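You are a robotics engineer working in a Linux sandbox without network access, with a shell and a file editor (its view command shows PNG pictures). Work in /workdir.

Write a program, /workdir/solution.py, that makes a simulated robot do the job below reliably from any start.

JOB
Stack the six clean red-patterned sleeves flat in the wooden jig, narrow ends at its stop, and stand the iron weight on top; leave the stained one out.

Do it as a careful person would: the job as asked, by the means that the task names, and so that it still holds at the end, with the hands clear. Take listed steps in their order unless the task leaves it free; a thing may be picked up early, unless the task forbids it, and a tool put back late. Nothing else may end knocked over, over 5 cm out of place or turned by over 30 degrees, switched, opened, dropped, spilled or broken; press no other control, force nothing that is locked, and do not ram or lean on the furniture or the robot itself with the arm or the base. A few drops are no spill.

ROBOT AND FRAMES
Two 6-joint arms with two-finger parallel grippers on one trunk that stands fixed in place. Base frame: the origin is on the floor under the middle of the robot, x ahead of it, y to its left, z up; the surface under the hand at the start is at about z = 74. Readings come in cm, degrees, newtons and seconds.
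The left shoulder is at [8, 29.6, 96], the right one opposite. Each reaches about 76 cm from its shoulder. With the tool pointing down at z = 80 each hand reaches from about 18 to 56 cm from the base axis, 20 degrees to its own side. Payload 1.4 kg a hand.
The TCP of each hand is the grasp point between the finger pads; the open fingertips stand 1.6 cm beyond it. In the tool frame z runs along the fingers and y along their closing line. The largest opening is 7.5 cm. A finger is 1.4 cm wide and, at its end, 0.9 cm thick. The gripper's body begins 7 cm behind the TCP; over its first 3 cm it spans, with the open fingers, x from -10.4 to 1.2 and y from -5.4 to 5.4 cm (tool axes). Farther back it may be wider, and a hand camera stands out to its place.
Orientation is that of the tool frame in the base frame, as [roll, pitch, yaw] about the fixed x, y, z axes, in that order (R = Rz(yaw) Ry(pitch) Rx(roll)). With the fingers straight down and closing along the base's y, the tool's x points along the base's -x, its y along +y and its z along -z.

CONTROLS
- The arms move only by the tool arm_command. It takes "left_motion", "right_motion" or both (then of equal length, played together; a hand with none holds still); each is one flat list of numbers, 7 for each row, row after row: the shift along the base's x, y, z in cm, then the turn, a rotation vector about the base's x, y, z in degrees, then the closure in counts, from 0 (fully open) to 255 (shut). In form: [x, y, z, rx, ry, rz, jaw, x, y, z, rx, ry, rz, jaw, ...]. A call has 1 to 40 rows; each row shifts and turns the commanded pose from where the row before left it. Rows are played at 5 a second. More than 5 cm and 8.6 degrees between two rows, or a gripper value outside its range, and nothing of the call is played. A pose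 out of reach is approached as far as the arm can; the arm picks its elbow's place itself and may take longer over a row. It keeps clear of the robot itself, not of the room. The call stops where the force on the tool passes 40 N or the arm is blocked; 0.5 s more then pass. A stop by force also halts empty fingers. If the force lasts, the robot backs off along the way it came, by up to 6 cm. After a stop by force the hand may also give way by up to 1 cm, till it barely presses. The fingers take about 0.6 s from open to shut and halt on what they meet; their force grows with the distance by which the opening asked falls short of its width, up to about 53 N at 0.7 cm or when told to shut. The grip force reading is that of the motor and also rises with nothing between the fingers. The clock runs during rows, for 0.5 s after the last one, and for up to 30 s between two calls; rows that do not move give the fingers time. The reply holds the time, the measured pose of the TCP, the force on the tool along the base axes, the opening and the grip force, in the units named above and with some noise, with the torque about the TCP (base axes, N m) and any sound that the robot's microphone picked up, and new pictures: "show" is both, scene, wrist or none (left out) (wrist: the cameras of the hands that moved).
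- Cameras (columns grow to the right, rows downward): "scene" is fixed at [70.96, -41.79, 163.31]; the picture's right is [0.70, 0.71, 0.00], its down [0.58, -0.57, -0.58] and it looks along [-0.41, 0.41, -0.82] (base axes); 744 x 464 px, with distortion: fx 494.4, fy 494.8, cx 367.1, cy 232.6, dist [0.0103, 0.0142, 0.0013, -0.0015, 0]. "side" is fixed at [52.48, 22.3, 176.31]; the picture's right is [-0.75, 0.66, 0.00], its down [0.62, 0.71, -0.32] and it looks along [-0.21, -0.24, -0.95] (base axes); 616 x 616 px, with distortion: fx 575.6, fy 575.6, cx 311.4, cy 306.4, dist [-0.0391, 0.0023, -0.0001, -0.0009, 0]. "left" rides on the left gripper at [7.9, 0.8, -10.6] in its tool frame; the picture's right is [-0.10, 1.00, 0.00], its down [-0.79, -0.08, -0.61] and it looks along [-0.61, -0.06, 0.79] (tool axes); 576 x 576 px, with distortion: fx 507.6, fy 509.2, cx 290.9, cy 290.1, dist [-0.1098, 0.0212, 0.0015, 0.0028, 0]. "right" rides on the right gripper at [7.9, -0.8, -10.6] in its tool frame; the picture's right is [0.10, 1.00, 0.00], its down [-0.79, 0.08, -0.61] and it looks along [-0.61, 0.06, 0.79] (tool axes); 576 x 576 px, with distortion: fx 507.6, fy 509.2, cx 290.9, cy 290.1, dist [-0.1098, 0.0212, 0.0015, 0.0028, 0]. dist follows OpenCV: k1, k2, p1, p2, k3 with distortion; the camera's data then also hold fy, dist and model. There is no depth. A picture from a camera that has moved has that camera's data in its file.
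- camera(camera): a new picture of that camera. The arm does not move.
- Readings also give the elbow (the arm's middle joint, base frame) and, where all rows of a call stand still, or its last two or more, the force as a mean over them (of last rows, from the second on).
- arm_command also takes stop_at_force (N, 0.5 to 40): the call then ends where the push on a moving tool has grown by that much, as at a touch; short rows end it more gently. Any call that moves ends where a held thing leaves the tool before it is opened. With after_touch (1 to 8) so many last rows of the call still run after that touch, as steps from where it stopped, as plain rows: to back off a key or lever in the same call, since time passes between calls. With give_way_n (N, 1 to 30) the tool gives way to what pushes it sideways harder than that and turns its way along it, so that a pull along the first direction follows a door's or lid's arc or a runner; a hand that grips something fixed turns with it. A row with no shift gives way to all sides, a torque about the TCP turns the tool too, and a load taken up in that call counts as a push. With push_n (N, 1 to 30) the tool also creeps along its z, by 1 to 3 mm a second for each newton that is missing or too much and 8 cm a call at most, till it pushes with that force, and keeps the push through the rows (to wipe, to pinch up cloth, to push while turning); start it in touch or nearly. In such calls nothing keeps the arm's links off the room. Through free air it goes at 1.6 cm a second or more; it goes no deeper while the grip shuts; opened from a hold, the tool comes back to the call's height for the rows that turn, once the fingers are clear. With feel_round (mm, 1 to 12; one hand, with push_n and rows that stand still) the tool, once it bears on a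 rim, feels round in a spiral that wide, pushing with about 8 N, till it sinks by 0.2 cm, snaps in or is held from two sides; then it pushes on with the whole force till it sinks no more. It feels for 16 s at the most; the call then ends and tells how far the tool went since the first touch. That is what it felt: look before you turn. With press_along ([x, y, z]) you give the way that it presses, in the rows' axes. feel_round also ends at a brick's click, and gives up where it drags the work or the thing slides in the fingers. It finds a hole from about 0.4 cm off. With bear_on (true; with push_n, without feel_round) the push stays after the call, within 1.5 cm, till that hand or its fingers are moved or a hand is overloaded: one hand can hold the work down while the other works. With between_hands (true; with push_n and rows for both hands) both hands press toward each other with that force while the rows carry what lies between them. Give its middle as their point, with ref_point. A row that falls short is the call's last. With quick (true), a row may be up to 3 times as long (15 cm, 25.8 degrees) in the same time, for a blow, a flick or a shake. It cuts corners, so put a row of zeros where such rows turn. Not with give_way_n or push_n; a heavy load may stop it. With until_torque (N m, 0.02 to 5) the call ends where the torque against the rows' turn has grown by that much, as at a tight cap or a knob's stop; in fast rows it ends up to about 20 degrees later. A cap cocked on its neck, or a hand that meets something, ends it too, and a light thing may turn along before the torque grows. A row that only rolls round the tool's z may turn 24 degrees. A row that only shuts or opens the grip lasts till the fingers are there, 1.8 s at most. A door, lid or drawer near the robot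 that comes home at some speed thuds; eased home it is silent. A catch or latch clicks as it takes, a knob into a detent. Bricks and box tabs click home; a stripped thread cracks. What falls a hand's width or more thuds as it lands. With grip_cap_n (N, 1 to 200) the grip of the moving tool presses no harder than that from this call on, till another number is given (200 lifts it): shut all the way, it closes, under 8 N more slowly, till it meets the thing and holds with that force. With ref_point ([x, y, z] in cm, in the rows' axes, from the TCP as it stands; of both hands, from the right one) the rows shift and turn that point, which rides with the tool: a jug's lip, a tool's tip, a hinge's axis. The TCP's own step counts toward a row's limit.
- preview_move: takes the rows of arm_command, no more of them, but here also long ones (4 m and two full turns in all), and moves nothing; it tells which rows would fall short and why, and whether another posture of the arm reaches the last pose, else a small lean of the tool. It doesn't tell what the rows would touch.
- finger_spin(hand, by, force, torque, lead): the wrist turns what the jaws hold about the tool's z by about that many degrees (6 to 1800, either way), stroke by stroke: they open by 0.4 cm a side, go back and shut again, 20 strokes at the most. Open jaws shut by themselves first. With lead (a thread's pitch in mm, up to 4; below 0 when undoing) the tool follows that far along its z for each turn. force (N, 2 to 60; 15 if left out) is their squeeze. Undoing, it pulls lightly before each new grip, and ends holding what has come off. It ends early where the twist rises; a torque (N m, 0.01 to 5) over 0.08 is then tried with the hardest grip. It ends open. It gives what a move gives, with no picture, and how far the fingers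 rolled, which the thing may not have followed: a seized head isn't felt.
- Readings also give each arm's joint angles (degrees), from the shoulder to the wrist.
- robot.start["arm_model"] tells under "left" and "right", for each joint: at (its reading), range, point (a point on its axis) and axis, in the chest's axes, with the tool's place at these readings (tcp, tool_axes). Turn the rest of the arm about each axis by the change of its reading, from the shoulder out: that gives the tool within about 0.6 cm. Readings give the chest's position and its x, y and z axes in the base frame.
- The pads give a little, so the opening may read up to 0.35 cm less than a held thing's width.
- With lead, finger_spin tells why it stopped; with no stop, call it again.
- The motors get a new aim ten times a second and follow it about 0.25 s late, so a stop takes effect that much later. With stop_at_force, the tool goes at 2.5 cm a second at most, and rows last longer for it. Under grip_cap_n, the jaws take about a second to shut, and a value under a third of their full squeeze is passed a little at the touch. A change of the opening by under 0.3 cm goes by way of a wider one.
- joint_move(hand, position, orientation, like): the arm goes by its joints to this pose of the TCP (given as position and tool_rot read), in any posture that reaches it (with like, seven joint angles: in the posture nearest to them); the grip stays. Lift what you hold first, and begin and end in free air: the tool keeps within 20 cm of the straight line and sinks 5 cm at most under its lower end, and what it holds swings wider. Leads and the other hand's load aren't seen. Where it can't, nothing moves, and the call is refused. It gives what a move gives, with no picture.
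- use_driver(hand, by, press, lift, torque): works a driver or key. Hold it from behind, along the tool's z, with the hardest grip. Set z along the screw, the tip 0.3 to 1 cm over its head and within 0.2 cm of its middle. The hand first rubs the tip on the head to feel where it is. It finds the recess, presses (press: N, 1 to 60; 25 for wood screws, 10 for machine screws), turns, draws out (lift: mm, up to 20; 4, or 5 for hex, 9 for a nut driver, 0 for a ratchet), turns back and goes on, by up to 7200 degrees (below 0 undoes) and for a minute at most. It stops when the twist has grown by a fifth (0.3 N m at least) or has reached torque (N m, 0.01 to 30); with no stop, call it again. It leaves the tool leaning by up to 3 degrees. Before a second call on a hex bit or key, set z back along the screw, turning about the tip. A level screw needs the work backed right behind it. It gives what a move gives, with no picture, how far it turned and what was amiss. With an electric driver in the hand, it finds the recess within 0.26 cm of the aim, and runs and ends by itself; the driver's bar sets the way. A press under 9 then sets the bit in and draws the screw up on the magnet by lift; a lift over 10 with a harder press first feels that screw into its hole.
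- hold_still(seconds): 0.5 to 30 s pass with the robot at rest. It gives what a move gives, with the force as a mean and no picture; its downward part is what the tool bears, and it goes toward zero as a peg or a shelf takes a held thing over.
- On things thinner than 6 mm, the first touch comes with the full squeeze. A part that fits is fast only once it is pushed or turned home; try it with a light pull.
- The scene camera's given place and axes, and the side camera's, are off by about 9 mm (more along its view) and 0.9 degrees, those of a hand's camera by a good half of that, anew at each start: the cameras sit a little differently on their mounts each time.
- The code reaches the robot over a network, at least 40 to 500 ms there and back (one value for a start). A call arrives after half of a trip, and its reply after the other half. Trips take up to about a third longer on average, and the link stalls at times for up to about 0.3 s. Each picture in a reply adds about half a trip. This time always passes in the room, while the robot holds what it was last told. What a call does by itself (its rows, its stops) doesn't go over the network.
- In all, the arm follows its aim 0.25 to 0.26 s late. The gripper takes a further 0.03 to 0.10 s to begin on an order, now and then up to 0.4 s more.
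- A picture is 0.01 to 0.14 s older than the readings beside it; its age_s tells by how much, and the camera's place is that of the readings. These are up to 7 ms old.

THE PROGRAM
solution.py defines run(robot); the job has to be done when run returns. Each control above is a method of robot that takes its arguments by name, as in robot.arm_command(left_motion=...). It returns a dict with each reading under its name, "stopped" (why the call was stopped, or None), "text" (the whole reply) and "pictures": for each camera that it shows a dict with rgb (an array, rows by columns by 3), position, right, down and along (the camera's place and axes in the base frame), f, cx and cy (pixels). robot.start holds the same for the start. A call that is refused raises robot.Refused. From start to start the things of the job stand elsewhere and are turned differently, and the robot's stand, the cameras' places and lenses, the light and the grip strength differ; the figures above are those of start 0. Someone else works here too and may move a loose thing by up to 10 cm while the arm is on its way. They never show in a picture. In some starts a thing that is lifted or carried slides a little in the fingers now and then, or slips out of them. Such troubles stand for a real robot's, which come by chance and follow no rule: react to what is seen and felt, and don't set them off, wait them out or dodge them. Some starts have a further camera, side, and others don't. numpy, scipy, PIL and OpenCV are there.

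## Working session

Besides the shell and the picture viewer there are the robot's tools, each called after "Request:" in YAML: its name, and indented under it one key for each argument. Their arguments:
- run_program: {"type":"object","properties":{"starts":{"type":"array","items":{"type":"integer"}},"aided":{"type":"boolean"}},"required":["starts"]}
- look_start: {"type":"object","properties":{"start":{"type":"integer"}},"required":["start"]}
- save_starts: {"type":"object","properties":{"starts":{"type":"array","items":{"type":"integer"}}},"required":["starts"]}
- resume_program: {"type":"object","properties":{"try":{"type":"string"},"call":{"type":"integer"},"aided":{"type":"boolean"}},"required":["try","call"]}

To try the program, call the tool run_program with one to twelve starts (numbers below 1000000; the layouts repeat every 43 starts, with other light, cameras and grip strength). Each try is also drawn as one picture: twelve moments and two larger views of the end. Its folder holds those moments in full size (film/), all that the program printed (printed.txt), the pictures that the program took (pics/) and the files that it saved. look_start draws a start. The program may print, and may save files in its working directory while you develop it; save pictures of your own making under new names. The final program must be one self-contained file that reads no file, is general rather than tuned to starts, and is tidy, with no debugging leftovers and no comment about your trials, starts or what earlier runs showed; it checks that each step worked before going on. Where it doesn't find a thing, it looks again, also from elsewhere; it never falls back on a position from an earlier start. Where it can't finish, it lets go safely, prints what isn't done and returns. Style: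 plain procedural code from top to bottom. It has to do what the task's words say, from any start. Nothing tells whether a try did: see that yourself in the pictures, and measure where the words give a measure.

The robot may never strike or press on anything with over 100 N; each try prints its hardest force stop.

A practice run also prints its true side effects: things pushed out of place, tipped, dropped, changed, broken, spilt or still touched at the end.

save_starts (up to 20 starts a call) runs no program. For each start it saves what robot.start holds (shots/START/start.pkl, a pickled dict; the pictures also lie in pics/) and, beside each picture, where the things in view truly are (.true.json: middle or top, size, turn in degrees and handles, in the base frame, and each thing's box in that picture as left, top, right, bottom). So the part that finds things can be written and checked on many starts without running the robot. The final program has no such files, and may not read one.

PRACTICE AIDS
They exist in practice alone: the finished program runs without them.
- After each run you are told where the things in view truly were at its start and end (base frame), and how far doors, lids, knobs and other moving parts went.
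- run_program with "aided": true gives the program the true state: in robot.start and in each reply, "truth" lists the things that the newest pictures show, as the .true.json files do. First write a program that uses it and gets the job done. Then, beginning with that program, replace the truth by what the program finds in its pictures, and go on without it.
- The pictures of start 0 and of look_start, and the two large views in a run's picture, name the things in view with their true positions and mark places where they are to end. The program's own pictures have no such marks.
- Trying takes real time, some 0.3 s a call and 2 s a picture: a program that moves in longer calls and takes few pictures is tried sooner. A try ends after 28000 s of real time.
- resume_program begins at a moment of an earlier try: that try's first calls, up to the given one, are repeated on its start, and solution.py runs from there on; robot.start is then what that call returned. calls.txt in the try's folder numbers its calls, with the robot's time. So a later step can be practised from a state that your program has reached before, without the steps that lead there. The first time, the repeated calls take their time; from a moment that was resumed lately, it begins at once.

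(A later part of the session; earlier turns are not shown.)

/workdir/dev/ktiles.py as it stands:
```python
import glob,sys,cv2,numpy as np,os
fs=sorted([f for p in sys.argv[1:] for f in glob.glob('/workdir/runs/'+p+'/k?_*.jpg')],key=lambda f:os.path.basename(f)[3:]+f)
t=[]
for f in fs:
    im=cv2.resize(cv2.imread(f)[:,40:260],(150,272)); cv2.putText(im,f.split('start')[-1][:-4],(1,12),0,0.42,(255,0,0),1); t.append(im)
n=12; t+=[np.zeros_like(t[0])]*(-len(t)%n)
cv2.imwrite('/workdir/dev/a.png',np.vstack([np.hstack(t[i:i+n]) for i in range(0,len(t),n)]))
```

```bash
cd /workdir && python3 dev/laystats.py '104_*'; python3 dev/ktiles.py '104_*'; cat dev/variant.txt; cat dev/build.sh
```

```text
low151    112.1 x1 g 15.0 y -2.07 z 2.0 gap 0.14 top 0.7 cov 0.0  way2 [-3.6  2.4  1.7  0.5 -7.2  2.5  4.6  0.3] laid [13.7 -0.5  0.4]
low151    112.3 x1 g 15.1 y -2.24 z 1.8 gap 0.15 top 0.4 cov 0.0  way2 [-3.9  2.5  1.4  0.6 -6.2  2.2  5.6  0.3] laid [13.7 -0.4  0.5]
low151    142.1 x1 g 15.0 y -2.40 z 1.5 gap 0.15 top 2.6 cov 1.0  way2 [-3.3  2.1  2.   0.3 -7.2  3.5  4.3  0.3] laid [13.7 -0.8  1.2]
low151    142.3 x1 g 15.0 y -3.07 z 2.0 gap 0.08 top 2.5 cov 1.0  way2 [-5.9  2.8 -0.9  0.7 -3.3  2.5  8.4  2.5] laid [14.   0.7  1.1]
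low151    143.2 x1 g 15.1 y -2.10 z 1.8 gap 0.15 top 1.0 cov 0.0  way2 [-3.5  2.1  1.8  0.3 -6.   3.6  5.5  0.3] laid [14.  -0.4  0.7]
low151    284.1 x1 g 15.0 y -2.31 z 1.4 gap 0.15 top 0.3 cov 0.1  way2 [-2.4  2.2  2.9  0.3 -7.3  3.4  4.2  0.3] laid [14.  -0.1  0.4]
low155    112.2 x1 g 15.4 y -2.14 z 1.8 gap 0.15 top 0.6 cov 0.0  way2 [-3.6  2.4  1.6  0.3 -6.5  2.9  5.1  0.3] laid [13.9 -0.5  0.5]
low155    135.3 x1 g 15.5 y -2.38 z 1.6 gap 0.15 top -0.0 cov 0.0 STOP way2 [-3.   1.3  2.6  0.3 -6.4  1.7  5.4  0.3] laid [14.  -0.5  0.4]
low155    142.2 x1 g 15.5 y -2.51 z 2.0 gap 0.15 top 0.4 cov 0.1  way2 [-3.6  2.4  1.6  0.3 -6.4  2.6  5.3  0.3] laid [14.  -0.5  0.5]
low155    143.1 x1 g 15.4 y -1.99 z 2.2 gap 0.14 top 0.6 cov 0.0  way2 [-3.5  2.4  1.7  0.3 -6.1  3.6  5.4  0.2] laid [14.2 -0.2  0.4]
low155    143.3 x1 g 15.4 y -1.83 z 2.5 gap 0.17 top 0.6 cov 0.0  way2 [-2.6  1.8  2.8  0.2 -6.3  3.1  5.3  0.3] laid [13.8  0.   0.6]
low155    284.0 x2 g 15.5 y -2.27 z 1.9 gap 0.11 top 0.4 cov 0.1  way2 [-3.1  2.   2.2  0.2 -7.3  2.6  4.4  0.2] laid [14.3  0.   0.3]
low151 24 kink/fence/miss/stop [3. 2. 0. 0.] x,y,yaw | way2 NNy WNy NFy WFy yaw [ 0.28 -0.28 -0.46 -3.41 -6.41  1.86  5.22  0.4 ] [0.22 0.31 1.43 0.65 0.74 0.72 0.77 3.02]
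low155 24 kink/fence/miss/stop [5. 0. 1. 1.] x,y,yaw | way2 NNy WNy NFy WFy yaw [ 0.3  -0.27 -0.55 -3.3  -6.37  1.99  5.26  0.22] [0.18 0.17 1.04 0.35 0.32 0.45 0.32 1.28]
[('low155', dict(gx=15.5, free=1, way=[(4, -3, 8.5, 53), (2.5, -5, 5.5, 59), (1.0, -4.0, 3.4, 63), (-0.4, -3.5, 2.5, 61)])),
 ('low151', dict(gx=15.1, way=[(4, -3, 8.5, 53), (2.5, -5, 5.5, 59), (1.0, -4.0, 3.4, 63), (-0.4, -3.5, 2.5, 61)]))]
cd /workdir/dev; cat p1.py dbg.py p2.py p3.py ${1:-p4.py} > ../solution.py; python3 -c "import ast;ast.parse(open('/workdir/solution.py').read())"
```

```bash
cd /workdir && cat dev/p3.py
```

```text
# ---------------------------------------------------------------- looking

def things(job, without=None, margin=1.0):
    """The fixtures and the paper that may hide them; the sleeves on the rails are drawn larger by the margin."""
    parts = fixtures(job["jig"]) + [sleeve(pose, DECK, margin) for k, pose in job["row"].items() if k != without]
    return parts + [solid(job["jig"], (0, 30), (-4, -8.3), (4, 8.3), DECK, DECK + 0.2, PAPER)] * (job["stacked"] > 0)


def fixed_edges(job):
    return range(len(fixtures(job["jig"])))


def new_job(jig):
    """The jig, and where on the rails beside it to look for the sleeves, the topmost first."""
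    return {"jig": jig, "row": {k: absolute(jig, (0.2, y, 0)) for k, y in enumerate(ROW)}, "stacked": 0, "doubt": 8, "skim": 0.17}


def survey(view):
    """Where the scene camera sees the jig with the row of sleeves."""
    jig = np.array([28.0, -17.0, 0.0])
    for grids, gap in (([span(18, 1), span(25, 1), span(12, 4)], 3), ([span(1, 0.25), span(1, 0.25), span(3, 0.5)], 1.5)):
        solids = things(new_job(jig), margin=0)
        jig = search(view, outline(view, solids, range(len(solids)), 1.5), jig, grids, gap)
    return jig


def find_camera(view, arm, job, share, depth):
    """The change of the hand's believed pose that fits the view to the fixtures; None if they aren't recognised.

    It is sought ever farther off, in as many searches as depth; a hand that is not yet located is also tried tilted each way."""
    solids, centre, best = things(job, margin=0), np.r_[arm["place"][:2], 0], (0, None)
    edges = outline(view, solids, range(len(solids)), 0.8)
    searches = [(0, 1, 0, 7, 0.5), (1.5, 0.3, 0, 7, 0.7), (5, 0.5, 4, 12, 1.5)]
    searches, tilts = (searches[:depth], [np.zeros(3)]) if arm["located"] else (searches[2:], [np.zeros(3), *ring(5, 0, 6)])
    for (room, step, yaw, gap, doubt), tilt in itertools.product(searches, tilts):
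        seen = search(shifted(view, arm["place"], np.r_[0, 0, 0, tilt]), edges, centre, [span(room, step), span(room, step), span(yaw, 4)], gap)
        first = np.r_[(centre - seen)[:2], 0, rotvec(turn(z=-seen[2]) @ spin(tilt))]
        ranges = [reach for reach in (30, 18, 10, 6, 4) if reach < 40 * doubt]
        change, _, count, shares = fit(view, arm["place"], (doubt, 3 * doubt), ranges, things(job), fixed_edges(job), first)
        note('   cam', first[[0, 1, 5]], change, count, round(shares[0], 2))  #D
        likely = np.linalg.norm(arm["place"] + change[:3] - forward(arm, arm["motors"])[0]) < job["doubt"]
        if likely and count > 1.1 * best[0] and count >= 40 and shares[0] > share:
            best = count, change
            if shares[0] > 0.85:
                break
    return best[1]


def look(arm, job, share=0.65, depth=3):
    """Correct the arm's bias by its camera's picture. Returns the corrected view, or None."""
    view = hand_view(arm)
    dump(arm, job)  #D
    change = find_camera(view, arm, job, share, depth)
    if change is None:
        snap('nolook')  #D
        return None
    view = shifted(view, arm["place"], change)
    correct(arm, change)
    arm["located"] = True
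    return view


def look_at_jig(arm, job, x=8, pitch=0, heights=(9, 13, 17)):
    """Rise clear of the robot's body, and look along the jig from above this x."""
    for height in heights:
        place, axes = tip_at(job["jig"], (x, -3, height), (40, pitch, -14))
        risen = arm["place"] + [0, 0, max(0, place[2] - arm["place"][2])], arm["axes"]
        view = look(arm, job) if move(arm, [risen, (place, axes)], 7.5, rest=2, show="wrist") else None
        if view is not None:
            return view
    raise Unfinished("the jig is not recognised")


def find_jig(right):
    """Find the jig from above, then place it where the right arm's readings have it."""
    seen = survey(scene_view(right["robot"]))
    look_at_jig(right, new_job(seen), heights=(13, 17, 21))
    shift = np.r_[(forward(right, right["motors"])[0] - right["place"])[:2], 0]
    correct(right, np.r_[shift, 0, 0, 0])
    job = dict(new_job(seen + shift), doubt=3.5, scene_shift=shift)
    move(right, [tip_at(job["jig"], (15, -7.5, 5), (61, RAKE, EDGE_YAW))], 2, rest=2, show="wrist")
    look(right, job, depth=2)
    job["bias at jig"] = right["bias"]
    return job


def find_sleeve(arm, job, k):
    """Look for sleeve k where it was last known, then from higher up and farther around. Notes its pose; returns the view."""
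    middle = absolute(job["row"][k], (14, 0, 0))
    for height, grids, gap in ((9, (span(2.5, 0.25), span(3, 0.25), span(12, 1)), 6), (14, (span(6, 0.5), span(8, 0.5), span(32, 2)), 9),
                               (19, (span(10, 0.5), span(14, 0.5), span(45, 3)), 9)):
        if arm["name"] == "right":
            spot = tip_at(middle * [1, 1, 0], (-5, -8 - (height - 9) / 2, height), (44, 0, -14))
        else:
            spot = tip_at(np.r_[middle[0], middle[1] - 1, min(bearing(arm, middle), -15)], (-9, 0, height + 1), (0, 0, 0))
        move(arm, [spot], 7.5, rest=2, show="wrist")
        view = look(arm, job) or hand_view(arm)
        solids = things(job, without=k)
        edges = outline(view, solids + [sleeve(job["row"][k], DECK + 0.03)], [len(solids)], 0.7)
        pose = absolute(search(view, edges, middle, grids, gap), (-14, 0, 0))
        change, pose, _, shares = fit(view, arm["place"], (0.3, 0.9), (10, 6, 4, 4), solids, fixed_edges(job), pose=pose)
        note('   sleeve', k, relative(job["jig"], pose), change, _, np.round(shares, 2), 'blot', blot(view, pose)); snap('sleeve%d' % k)  #D
        if min(shares) > 0.65:
            view = shifted(view, arm["place"], change)
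            correct(arm, change)
            job["row"][k] = pose
            return view
    raise Unfinished("sleeve %d of the row is not found" % (k + 1))


# ---------------------------------------------------------------- sleeves

def lift_off(arm, axes):
    """Raise the fingertips off a sleeve. If they have caught in it, open and shut them, however slowly they go, until they come loose."""
    low = arm["place"]
    for k, opening in enumerate((0, 1, 3, 7.5, 0, 7.5)):
        for _ in range(25):
            move(arm, [(low + [0, 0, 2.2 if k else 3], axes)], opening, step=2, rest=8 * (k > 0), free=False)
            if arm["place"][2] > low[2] + 1.3:
                return
            note('   HOOKED', opening)  #D
            if abs(arm["gap"] - opening) < 0.4:
                break
    raise Unfinished("the %s hand has caught in a sleeve" % arm["name"])


def drag(arm, start, goal, point, level, press):
    """Put the shut fingertips on a point of a sleeve at about this level, press, and slide it from one flat pose to another.

    The hand is turned to keep its camera off the robot's body, and presses less deep near the shoulder, where the arm is stiffer.
    Returns the share of the way that the fingertips made."""
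    way = outof(goal, point) - outof(start, point)
    midway = outof(start, point) + way / 2
    inward = 1 if arm["name"] == "right" else -1
    heading = inward * max(inward * bearing(arm, midway), 75 * ramp(midway[0], 36.5, 26.5)) - start[2]
    press *= min(1, np.linalg.norm(from_shoulder(arm, midway)) / 39) ** 1.5
    for lean in range(8, 48, 8):
        tilt = (0, -lean, heading)
        x, y, z = np.add(point, [0, 0, level]) + turn(z=heading) @ turn(y=-lean) @ [0.2, 0, 0]
        if all(reaches(arm, tip_at(pose, (x, y, z + 4), tilt)) for pose in (start, goal)):
            break
    note('   drag', relative(start, goal), point, tilt)  #D
    move(arm, [tip_at(start, (x, y, z + 5), tilt)], 0, rest=0)
    arrive(arm, tip_at(start, (x, y, z + arm["level"] + 1.4), tilt), 0.5)
    arm["level"] = touch(arm, start, (x, y, z + arm["level"] - 0.7), tilt) - z
    z += arm["level"]
    ahead, length = -press * give(arm, way), np.linalg.norm(way)
    origin, (x, y, _) = arm["place"], tip_of(arm, start)
    for share in (1, 1, 1, 1) if length < 4 else (0.2, 0.6, 1, 1):
        place, axes = tip_at(start + share * (goal - start), (x, y, z), tilt)
        sliding = move(arm, [(place + ahead, axes)], step=1.2, free=False) and tip_of(arm, start)[2] > z - 0.6
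        short = (place - arm["place"]) * [1, 1, 0]
        note('     short', short, arm['force'])  #D
        snagged = np.linalg.norm(short) > 2.2 or np.linalg.norm(arm["force"][:2]) > 20
        if snagged or not sliding or share == 1 and np.linalg.norm(short) < 0.25 + 0.07 * length:
            break
        ahead += 0.7 * short
    made = (arm["place"] - origin) @ way / length ** 2
    lift_off(arm, axes)
    return made


def slide(left, job, k, y):
    """Slide sleeve k along the rails in short legs, until it lies square and this far from the jig.

    It may swivel under the fingertips, so they press on the rail from which that would straighten it.
    They also work it a little toward the robot, away from what stands beyond its wide end. Once stuck, they press elsewhere."""
    jig, slack, stuck = job["jig"], 1, 0
    for _ in range(14):
        find_sleeve(left, job, k)
        start = relative(jig, job["row"][k])
        middle, yaw = outof(start, (14, 0, 0))[1], start[2]
        rest = abs(y - middle)
        if rest < 1.3 * slack and abs(yaw) < 6 * slack:
            withdraw(left)
            return
        slack += 0.3 * (rest < 4)
        way = np.copysign(max(rest / (rest // 10 + 1), abs(yaw) / 4 - 2.5), y - middle)
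        inward = np.clip(start[0] + 0.8, -0.5, 0.7)
        rail = RAILS[2 if stuck % 2 or -30 < np.sign(way) * yaw < -8 else 1] + inward / 2
        crossing = start[1] + (rail - start[0]) * np.tan(np.radians(yaw))
        point = into(start, (rail, crossing + np.sign(way) * (1.5, 2.7, -1.2)[stuck % 3], 0))
        goal = absolute(jig, (rail - inward - point[0], middle + way, 0))
        made = drag(left, job["row"][k], goal, point, 0, 0.9 if stuck else 1.2)
        job["row"][k] = job["row"][k] + min(made, 1) * (goal - job["row"][k])
        stuck += made < 0.4
        note('   made', round(made, 2), 'STUCK' * bool(made < 0.4))  #D
        truth(left["robot"], 'dragged', 8, 70)  #D
    raise Unfinished("sleeve %d of the row does not slide" % (k + 1))


def scoop_site(job, k):
    """Where the near edge of sleeve k crosses between the middle rails, and the yaw of a finger pad along that edge."""
    x, y, yaw = relative(job["jig"], absolute(job["row"][k], (15.5, -5.3, 0)))
    return absolute(job["jig"], (np.clip(x, 14.0, 15.4), y, 0)), EDGE_YAW + yaw


def scoop(arm, job, k):
    """Skim the lower finger over the table and under the edge of sleeve k, turn it flatter, shut and lift.

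    Returns how far from its narrow end the sleeve is held, or None. After a miss it will skim lower, after a jam on the table higher."""
    site, yaw = scoop_site(job, k)
    upright, flat = (30, RAKE, yaw), (52, RAKE, yaw)
    held(arm, job, 'before')  #D
    move(arm, [tip_at(site, p, upright, SCOOP_GAP) for p in ((-0.5, -1.2, 4.5), (0, -0.7, 1.6))], SCOOP_GAP, step=2)
    table = touch(arm, site, (0, -0.7, -1.4), upright, SCOOP_GAP)
    for y, z in ((-1.2, 0.28), (-0.4, 0.13), (0.4, 0.03), (1.5, 0)):
        move(arm, [tip_at(site, (0, y, table + job["skim"] + z), upright, SCOOP_GAP)], step=0.5, free=y < 1)
        note('   slid', tip_of(arm, site, SCOOP_GAP) - [0, 0, table])  #D
        if tip_of(arm, site, SCOOP_GAP)[1] < min(y - 1, -0.3):
            move(arm, [tip_at(site, (0, -2, z), upright, SCOOP_GAP) for z in (0.5, 4.5)], step=1.2, rest=0)
            job["skim"] += 0.08
            note('   JAM')  #D
            return None
    grip = tip_of(arm, job["row"][k], SCOOP_GAP)[0]
    move(arm, [tip_at(site, (0, 2.1, table + 1.0), flat, SCOOP_GAP)], step=1.2, rest=0)
    move(arm, [], 0, rest=4)
    note('   shut', round(grip, 2), tip_of(arm, job["row"][k]), arm["gap"])  #D
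    held(arm, job, 'shut')  #D
    job["row"][k] = job["row"][k] + [0, 1, 0]
    move(arm, [tip_at(site, p, flat) for p in ((0, 2.5, 4), (0, 0, 10))], step=2, rest=0)
    if arm["gap"] > HELD:
        return grip
    job["skim"] = max(0, job["skim"] - 0.06)
    return None


def bring(arm, job, k, grip):
    """Carry sleeve k to above the jig. If it slips out before that, note where it must have fallen and return False."""
    believe(arm, job["bias at jig"])
    here, above = tip_of(arm, job["jig"]), np.array([grip + 4, 0.5, 13])
    count = int(here[1] / 10) + 1
    for share in np.arange(1, count + 1) / count:
        move(arm, [tip_at(job["jig"], here + share * (above - here), (52 + 20 * share, RAKE, EDGE_YAW))], step=2.5, rest=0)
        x, y, _ = tip_of(arm, job["jig"])
        if arm["gap"] <= HELD and y > 4:
            job["row"][k] = absolute(job["jig"], (x - grip, y + 6, 0))
            return False
    del job["row"][k]
    return True


def lay(arm, job, grip):
    """Bring the held sleeve down between the fences, a little back where they are wider apart, and slide it up to the stop.

    It keeps to the near side: an edge on a near fence can be tucked in, but paper pushed into a far fence kinks."""
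    way = [(4, -3, 8.5, 72), (2.5, -5, 5.5, 67), (1.0, -4.0, 3.4, 63), (-0.4, -3.5, 2.5, 61), (-0.4, -6.8, 2.5, 61), (-0.4, -7.5, 5, 61)]
    way = [tip_at(job["jig"], (grip + x, y, z), (tilt, RAKE, EDGE_YAW)) for x, y, z, tilt in way]
    move(arm, way[:3], step=1.5)
    held(arm, job, 'way2')  #D
    move(arm, way[3:4], step=0.8)
    held(arm, job, 'low %.2f' % arm['gap'])  #D
    move(arm, [], 2, rest=3)
    move(arm, way[4:], step=1.2, rest=2, show="wrist")
    job["stacked"] += 1
    if look(arm, job, 0.87, depth=1) is not None:
        job["bias at jig"] = arm["bias"]
    truth(arm["robot"], 'laid', -99, 9)  #D


def paper_share(view, job, x, y, z):
    """The share of paper along lines of points in the jig's frame."""
    points = outof(job["jig"], np.stack(np.broadcast_arrays(x, y, z), -1))
    seen = shows(view, points)
    note('     seen', seen.sum(-1).ravel())  #D
    return (sample(view["maps"][PAPER], project(view, points)) * seen).sum(-1) / np.maximum(seen.sum(-1), 6)


def stack_faults(view, job):
    """How much of each fence's top is under paper, by side and end, and how far the paper stands out at the wide end.

    A raised corner seems to stand out too, so the part of that end counts that does so least."""
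    x = np.linspace(*FENCES.T, 16, axis=1)
    covered = paper_share(view, job, x, np.reshape([-1, 1], (2, 1, 1)) * (3.85 + 0.12 * x), FENCE_TOP)
    lines = np.broadcast_arrays(np.arange(24, 34, 0.1), span(4, 1)[:, None], DECK + 0.04 * job["stacked"] + 0.15)
    ends = 24 + 0.1 * (sample(view["maps"][PAPER], project(view, outof(job["jig"], np.dstack(lines)))) > 0.5).sum(1)
    note('   faults', covered.ravel(), ends - 26.75)  #D
    return covered, np.percentile(ends, 25) - 26.75


def on_stop(right, job):
    """Whether a narrow end has ridden up onto the stop."""
    share = paper_share(look_at_jig(right, job, 3, 22, (10, 13, 17)), job, -0.3, span(2.7, 0.3), FENCE_TOP)
    note('   on stop', share); snap('stop')  #D
    return share > 0.3


def tuck(arm, job, side, x, beyond):
    """Through the gap between the fences, push a sleeve's edge inward until it is this far beyond its place."""
    jig, tilt, edge = job["jig"], (0, -8, 0), 2.8 + 0.12 * x + 1.0 - beyond
    move(arm, [tip_at(jig, (15, side * 9, z), tilt) for z in (6, 1)], 0)
    deck = touch(arm, jig, (15, side * 9, -1.8), tilt) + DECK - TOP
    move(arm, [tip_at(jig, p, tilt) for p in ((15, side * 9, deck + 1), (x, side * 8.5, deck + 0.6))], step=1)
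    for y in (edge + 1.2, edge):
        move(arm, [tip_at(jig, (x, side * y, deck + 0.5), tilt)], step=0.6)
    held(arm, job, 'tucked')  #D
    move(arm, [tip_at(jig, (x, side * (edge + 1.5), deck + z), tilt) for z in (1, 6)], step=2, rest=0)


def settle(right, job):
    """Check that the top sleeve lies flat between the fences and at the stop, and nudge it until it does."""
    jig, level, tucks, drags = job["jig"], 0.1 * job["stacked"], 0, 0
    for _ in range(9):
        covered, gap = stack_faults(look_at_jig(right, job), job)
        snap('check')  #D
        if covered.max() > 0.3 + 0.05 * tucks:
            side, end = np.unravel_index(covered.argmax(), covered.shape)
            tuck(right, job, (-1, 1)[side], (12.3, 15.3)[end], 0.3 + 0.3 * tucks)
            tucks += 1
        elif on_stop(right, job):
            drag(right, jig, absolute(jig, (1.4, 0, 0)), (12, 0, 0), level, 0.7)
        elif gap > 0.4 + 0.25 * drags:
            drag(right, absolute(jig, (min(gap, 1.6), 0, 0)), absolute(jig, (-0.15, 0, 0)), (7 + 2 * (drags % 2), 0, 0), level, 0.7)
            drags += gap < 1.6
        else:
            return
        truth(right["robot"], 'nudged', -99, 9)  #D
    raise Unfinished("a sleeve does not lie flat at the stop")


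def make_room(right, job):
    move(right, [tip_at(job["jig"], (8, -14, 14), (40, 0, -14))], 7.5, rest=0)


def awkward(right, job, k):
    """Whether sleeve k lies too far off, too much askew, or too near the jig or the stained sleeve to be scooped."""
    _, y, yaw = relative(job["jig"], absolute(job["row"][k], (14, 0, 0)))
    site, edge_yaw = scoop_site(job, k)
    far = y > 47 or y > STATION + 2.5 and not reaches(right, tip_at(site, (0, 2, -0.5), (30, RAKE, edge_yaw), SCOOP_GAP), 3.5)
    return far or abs(yaw) > 15 or y < (PARKING + 11.5 if min(job["row"]) < k else PARKING - 1.5)


def stack_sleeve(right, left, job, k):
    """Take sleeve k to the jig, unless it is stained."""
    for attempt in range(10):
        if attempt in (4, 7) or awkward(right, job, k):
            make_room(right, job)
            slide(left, job, k, min(STATION, ROW[k]))
        if blot(find_sleeve(right, job, k), job["row"][k]) > 2.5:
            return
        grip = None if awkward(right, job, k) else scoop(right, job, k)
        if grip is not None and bring(right, job, k, grip):
            lay(right, job, grip)
            settle(right, job)
            return
    raise Unfinished("sleeve %d of the row could not be picked up" % (k + 1))


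def stack_sleeves(right, left, job):
    """Stack the clean sleeves from the top of the row down. The stained one is slid off those under it, and back afterward."""
    left["home"] = np.array([32, job["jig"][1] + 54, 99]), DOWN
    withdraw(left)
    for k in range(len(ROW)):
        note('SLEEVE', k)  #D
        stack_sleeve(right, left, job, k)
        if k in job["row"] and k < len(ROW) - 1:
            make_room(right, job)
            slide(left, job, k, PARKING)
    make_room(right, job)
    for k in job["row"]:
        slide(left, job, k, ROW[k])
```

```bash
cd /workdir && cat dev/p4_low.py; cat dev/p4.py
```

```text
V = {}
def scoop_site(job, k):
    x, y, yaw = relative(job["jig"], absolute(job["row"][k], (V['now'][1].get('gx', 15.5), -5.3, 0)))
    return absolute(job["jig"], (np.clip(x, 14.0, 15.4 + 0.7 * V['now'][1].get('free', 0)), y, 0)), EDGE_YAW + yaw


def held(arm, job, tag):
    pass


def corners(arm, job, tag):
    if 'J' not in TRUE: truth(arm['robot'], '', 0, 0)
    ts = [t for t in arm['reply'].get('truth', []) if 'sleeve' in t['name'] and abs(t['centre'][1] - TRUE['J'][1]) < 8]
    if not ts: note('   CORN', tag, 'none'); return
    t = max(ts, key=lambda t: t['centre'][2])
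    c = into(TRUE['J'], t['corners']) - [0, 0, 75]; c = sorted(c.round(1), key=lambda p: (p[0] > c[:, 0].mean(), p[1]))
    note('   CORN', tag, *c, (into(TRUE['J'], t['centre']) - [0, 0, 75]).round(1), 'top %.1f' % (t['top_z'] - 75))


def bring(arm, job, k, grip):
    v = V['now'][1]
    believe(arm, job["bias at jig"])
    here, above = tip_of(arm, job["jig"]), np.array([grip + v['way'][0][0], 0.5, 13])
    count = int(here[1] / 10) + 1
    for share in np.arange(1, count + 1) / count:
        move(arm, [tip_at(job["jig"], here + share * (above - here), (52 + (v['way'][0][3] - 52) * share, RAKE, EDGE_YAW))], step=2.5, rest=0)
    del job["row"][k]
    return arm["gap"] > HELD


def lay(arm, job, grip):
    name, v = V['now']
    way = v['way'] + [(-0.4, -6.8, 2.5, 61), (-0.4, -7.5, 5, 61)]
    way = [tip_at(job["jig"], (grip + x, y, z), (tilt, RAKE, EDGE_YAW + v.get('yaw', 0))) for x, y, z, tilt in way]
    move(arm, way[:-3], step=1.5, show='wrist')
    corners(arm, job, 'way2')
    move(arm, way[-3:-2], step=0.8)
    move(arm, [], 2, rest=3)
    move(arm, way[-2:], step=1.2, rest=2, show="wrist")
    corners(arm, job, 'laid')
    job["stacked"] += 1
    cv2.imwrite('k%d_%s.jpg' % (job['stacked'], name), arm['reply']['pictures']['right']['rgb'][:400, 90:420, ::-1])
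    if look(arm, job, 0.87, depth=1) is not None:
        job["bias at jig"] = arm["bias"]


def run(robot):
    import os
    variants = eval(open('/workdir/dev/variant.txt').read())
    seed = int(os.getcwd().split('start')[-1])
    right, left = new_arm(robot, "right", (27, -45, 98)), new_arm(robot, "left", (30, 29, 98))
    withdraw(left)
    withdraw(right)
    job = find_jig(right)
    left["home"] = np.array([32, job["jig"][1] + 54, 99]), DOWN
    withdraw(left)
    for k in range(4):
        V['now'] = variants[(seed + k) % len(variants)]
        note('SLEEVE', k, V['now'])
        for _ in range(3):
            find_sleeve(right, job, k)
            grip = scoop(right, job, k)
            if grip is not None:
                break
        if grip is None or not bring(right, job, k, grip):
            return
        lay(right, job, grip)
        covered, gap = stack_faults(look_at_jig(right, job), job)
        if covered.max() > 0.3:
            settle(right, job)


# ---------------------------------------------------------------- weight

def camera_clear(job, place, axes):
    camera = place + axes @ [7.9, 0, -10.6]
    gaps = [np.hypot(max(0, -cv2.pointPolygonTest(part["corners"][:, :2].astype(np.float32), tuple(camera[:2]), True)), max(0, camera[2] - part["high"]))
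            for part in things(job, margin=0)]
    return min(gaps + [camera[2] - TOP]) > 2.8 and (camera[0] > 22 or camera[2] > 90)


def stance(arm, job, foot, lean):
    """Tool axes with this lean in which the arm can hold the standing weight with its camera clear of everything, or None."""
    knob = foot + KNOB
    for swing in (0, 12, -12, 24, -24, 36, -36, 50, -50):
        axes = turn(z=bearing(arm, knob) + swing) @ turn(y=-lean) @ DOWN
        if all(camera_clear(job, knob - back * axes[:, 2], axes) for back in (0, 2, 4)) and reaches(arm, (knob + [0, 0, 2], axes), 3):
            return axes
    return None


def plan_weight(arms, job, foot, goal):
    """The arm that can carry the weight most upright, and its tool axes for taking it and for setting it down; or None."""
    for lean, arm in itertools.product((15, 25, 33, 40, 45, 50), arms):
        taking, setting = stance(arm, job, foot, lean), stance(arm, job, goal, lean)
        if taking is not None and setting is not None:
            note('   plan', arm['name'], lean, foot, np.degrees(np.arctan2([taking[1, 2], setting[1, 2]], [taking[0, 2], setting[0, 2]])))  #D
            return arm, taking, setting
    return None


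def weight_in(view, job, goal):
    """Where the view shows the weight's foot, on the table or on the stack, and how well it matches."""
    foot, match = spot_weight(view, outof(job["jig"], (34, 12, TOP)), (28, 45))
    x, y, _ = into(job["jig"], foot)
    if x < 27 and abs(y) < 8:
        foot, match = spot_weight(view, (foot[0], foot[1], goal[2]), (3, 3), 0.3)
    note('   scene weight', foot, match, into(job['jig'], foot)); wsnap(view, foot)  #D
    return foot, match


def find_weight(arms, job, goal, thorough):
    """Look for the weight with the scene camera, and in doubt also with the right hand's, turned to each side above the jig."""
    for arm in arms:
        withdraw(arm)
    view = scene_view(arms[0]["robot"])
    found = [weight_in(dict(view, place=view["place"] + job["scene_shift"]), job, goal)]
    wtruth(arms[0]['robot'], job)  #D
    if thorough or found[0][1] < 0.65:
        for heading in (-12, 10, 32, 54):
            move(arms[0], [tip_at(job["jig"], (20, -4, 18), (0, -22, heading))], 7.5, rest=2, show="wrist")
            found.append(weight_in(hand_view(arms[0]), job, goal))
        withdraw(arms[0])
    foot, match = max(found, key=lambda sighting: sighting[1])
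    if match < 0.5:
        raise Unfinished("the weight is not found")
    return foot


def see_weight(arm, foot, axes, back, room):
    """Look from this far back at the weight. Returns its foot, if it shows within this room of where it is expected."""
    move(arm, [(foot + KNOB - back * axes[:, 2], axes)], step=2, rest=2, show="wrist")
    view = hand_view(arm)
    dump(arm, {'knob': foot + KNOB})  #D
    knob, match = fit_weight(view, spot_weight(view, foot, (room, room))[0])
    note('   knob', knob - KNOB - foot, round(match, 2)); wsnap(view, knob - KNOB)  #D
    near = (np.abs(knob - KNOB - foot) < (room + 1, room + 1, 4)).all()
    return knob - KNOB if near and match > 0.7 else None


def grip_knob(arm, knob, axes):
    """Shut the fingers on the knob. Tells whether they hold it."""
    move(arm, [(knob - 1.5 * axes[:, 2], axes)], step=1.2)
    arrive(arm, (knob, axes), 0.35, step=0.8)
    move(arm, [], 0, rest=5)
    wtruth(arm['robot'], None, arm)  #D
    return 2 < arm["gap"] < 3.3


def carry(arm, job, knob, axes):
    """Bring the held knob just above this place, low and if possible through the jig's open end. Tells whether it is still held.

    The first lift only takes up the load, and shows by how much the arm sags under it."""
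    place, taking = arm["place"], arm["axes"]
    gate = outof(job["jig"], (32, 0, knob[2] + 3.5)), taking
    by_gate = into(job["jig"], place)[0] > 28 and reaches(arm, gate)
    legs = [([(place + [0, 0, 7], taking)], 1.2), ([(place + [0, 0, 5.5], taking)] + [gate] * int(by_gate) + [(knob + [0, 0, 4], axes)], 1.6)]
    for poses, step in legs + [([(knob + [0, 0, height], axes)], 0.8) for height in (2.5, 1.2)]:
        if arm["gap"] > 1:
            move(arm, poses, step=step)
            wtruth(arm['robot'], None, arm)  #D
    return arm["gap"] > 1


def set_down(arm):
    """Sink by the shoulder alone until the load stands, so that no other joint shoves it sideways."""
    q = arm["motors"] + arm["bias"]
    sink = np.array([0, 0.3 / -forward(arm, q)[2][2, 1], 0, 0, 0, 0])
    for k in range(2, 50):
        pose = forward(arm, q + k * sink)[:2]
        move(arm, [pose], free=False)
        if arm["place"][2] > pose[0][2] + 0.5:
            break
    wtruth(arm['robot'], None, arm)  #D


def let_go(arm):
    """Stop aiming above the load, open and back off."""
    arm["lead"] = np.array([-PLAY, PLAY])
    move(arm, [(arm["place"], arm["axes"])], free=False)
    move(arm, [], 6, rest=4)
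    place, axes = arm["place"], arm["axes"]
    move(arm, [(place - 1.5 * axes[:, 2] + [0, 0, 1.5], axes), (place - 4 * axes[:, 2] + [0, 0, 5], axes)], step=1.2)


def draw_near(arms, foot):
    """Slide a distant weight toward the nearest shoulder, with the shut fingertips pressed on its knob. Tells whether it was seen.

    The hand leans far out for this, and is rolled to keep its camera off the table."""
    arm = min(arms, key=lambda arm: np.linalg.norm(from_shoulder(arm, foot)))
    distance, away = np.linalg.norm(from_shoulder(arm, foot)), outward(arm, foot)
    if distance < 62:
        raise Unfinished("the weight cannot be gripped where it stands")
    axes = turn(z=bearing(arm, foot)) @ turn(y=-48 - 27 * ramp(distance, 66, 75)) @ DOWN @ turn(z=60)
    note('   draw', arm['name'], distance)  #D
    move(arm, [(foot + KNOB - 10 * axes[:, 2] + [0, 0, 7], axes)], 7.5, rest=0)
    for back, room in ((10, 9), (5, 2)):
        foot = see_weight(arm, foot, axes, back, room)
        if foot is None:
            return False
    top = foot + [0, 0, 4.4] - 1.6 * axes[:, 2]
    if not reaches(arm, (top, axes), 0):
        raise Unfinished("the weight is out of reach")
    move(arm, [(top - 2 * away + [0, 0, 2.2], axes)], 0, step=1.2)
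    arrive(arm, (top + [0, 0, 1.7], axes), 0.4, step=0.8)
    wtruth(arm['robot'], None, arm)  #D
    move(arm, [(top, axes)], step=0.8, free=False)
    wtruth(arm['robot'], None, arm)  #D
    lead, rates = arm["lead"], forward(arm, arm["motors"])[2][2]
    arm["lead"] = lead - 2.5 * PLAY * rates / (PLAY @ rates ** 2)
    move(arm, [(top - back * away, axes) for back in (0.3, 6.5)], step=0.8, free=False)
    arm["lead"] = lead
    wtruth(arm['robot'], None, arm)  #D
    move(arm, [(arm["place"] - back * away + [0, 0, up], axes) for back, up in ((0, 2), (3, 5))], step=1.2)
    return True


def fetch(arms, job, rough, goal):
    """Carry the weight from about this place to the goal, or draw it nearer if it stands too far off. Tells whether it was seen."""
    plan = plan_weight(arms, job, rough, goal)
    if plan is None:
        return draw_near(arms, rough)
    arm, taking, setting = plan
    move(arm, [(goal + KNOB - 7 * setting[:, 2] + [0, 0, 2], setting)], 7.5, rest=2, show="wrist")
    look(arm, job)
    snap('goal')  #D
    move(arm, [(rough + KNOB - 10 * taking[:, 2] + [0, 0, 4], taking)], rest=0)
    foot = see_weight(arm, rough, taking, 10, 9)
    if foot is None:
        return False
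    plan = plan_weight([arm], job, np.r_[foot[:2], rough[2]], goal)
    if plan is None:
        return draw_near([arm], foot)
    arm, taking, setting = plan
    foot = see_weight(arm, foot, taking, 3.5, 2)
    if foot is None:
        return False
    hold = KNOB + [0, 0, 0.7 * taking[2, 2] ** 2]
    if grip_knob(arm, foot + hold, taking) and carry(arm, job, goal + hold + outward(arm, goal), setting):
        set_down(arm)
    let_go(arm)
    return True


def place_weight(arms, job):
    """Move the weight until the scene camera shows it standing on the middle of the stack."""
    goal = outof(job["jig"], (13.8, 0, DECK + 0.1 * job["stacked"] + 0.2))
    missed = 0
    for attempt in range(12):
        rough = find_weight(arms, job, goal, missed > 1)
        if np.linalg.norm(rough - goal) < 1.7 + 0.15 * attempt:
            return
        missed = 0 if fetch(arms, job, rough, goal) else missed + 1
    raise Unfinished("the weight does not stand on the middle of the stack")


# ---------------------------------------------------------------- the job

def clear_away(arm):
    if arm["opening"] == 0 and arm["gap"] > HELD:
        set_down(arm)
        let_go(arm)
    withdraw(arm)


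def run(robot):
    right, left = new_arm(robot, "right", (27, -45, 98)), new_arm(robot, "left", (30, 29, 98))
    undone = "stacking the clean sleeves and standing the weight on them"
    try:
        withdraw(left)
        withdraw(right)
        job = find_jig(right)
        stack_sleeves(right, left, job)
        undone = "standing the weight on the stack"
        place_weight((right, left), job)
    except (Unfinished, robot.Refused) as reason:
        print("Not done: %s, because %s." % (undone, reason))
    for arm in (right, left):
        try:
            clear_away(arm)
        except (Unfinished, robot.Refused) as reason:
            print("Not done: taking the %s hand clear, because %s." % (arm["name"], reason))
    truth(robot, 'end')  #D
```

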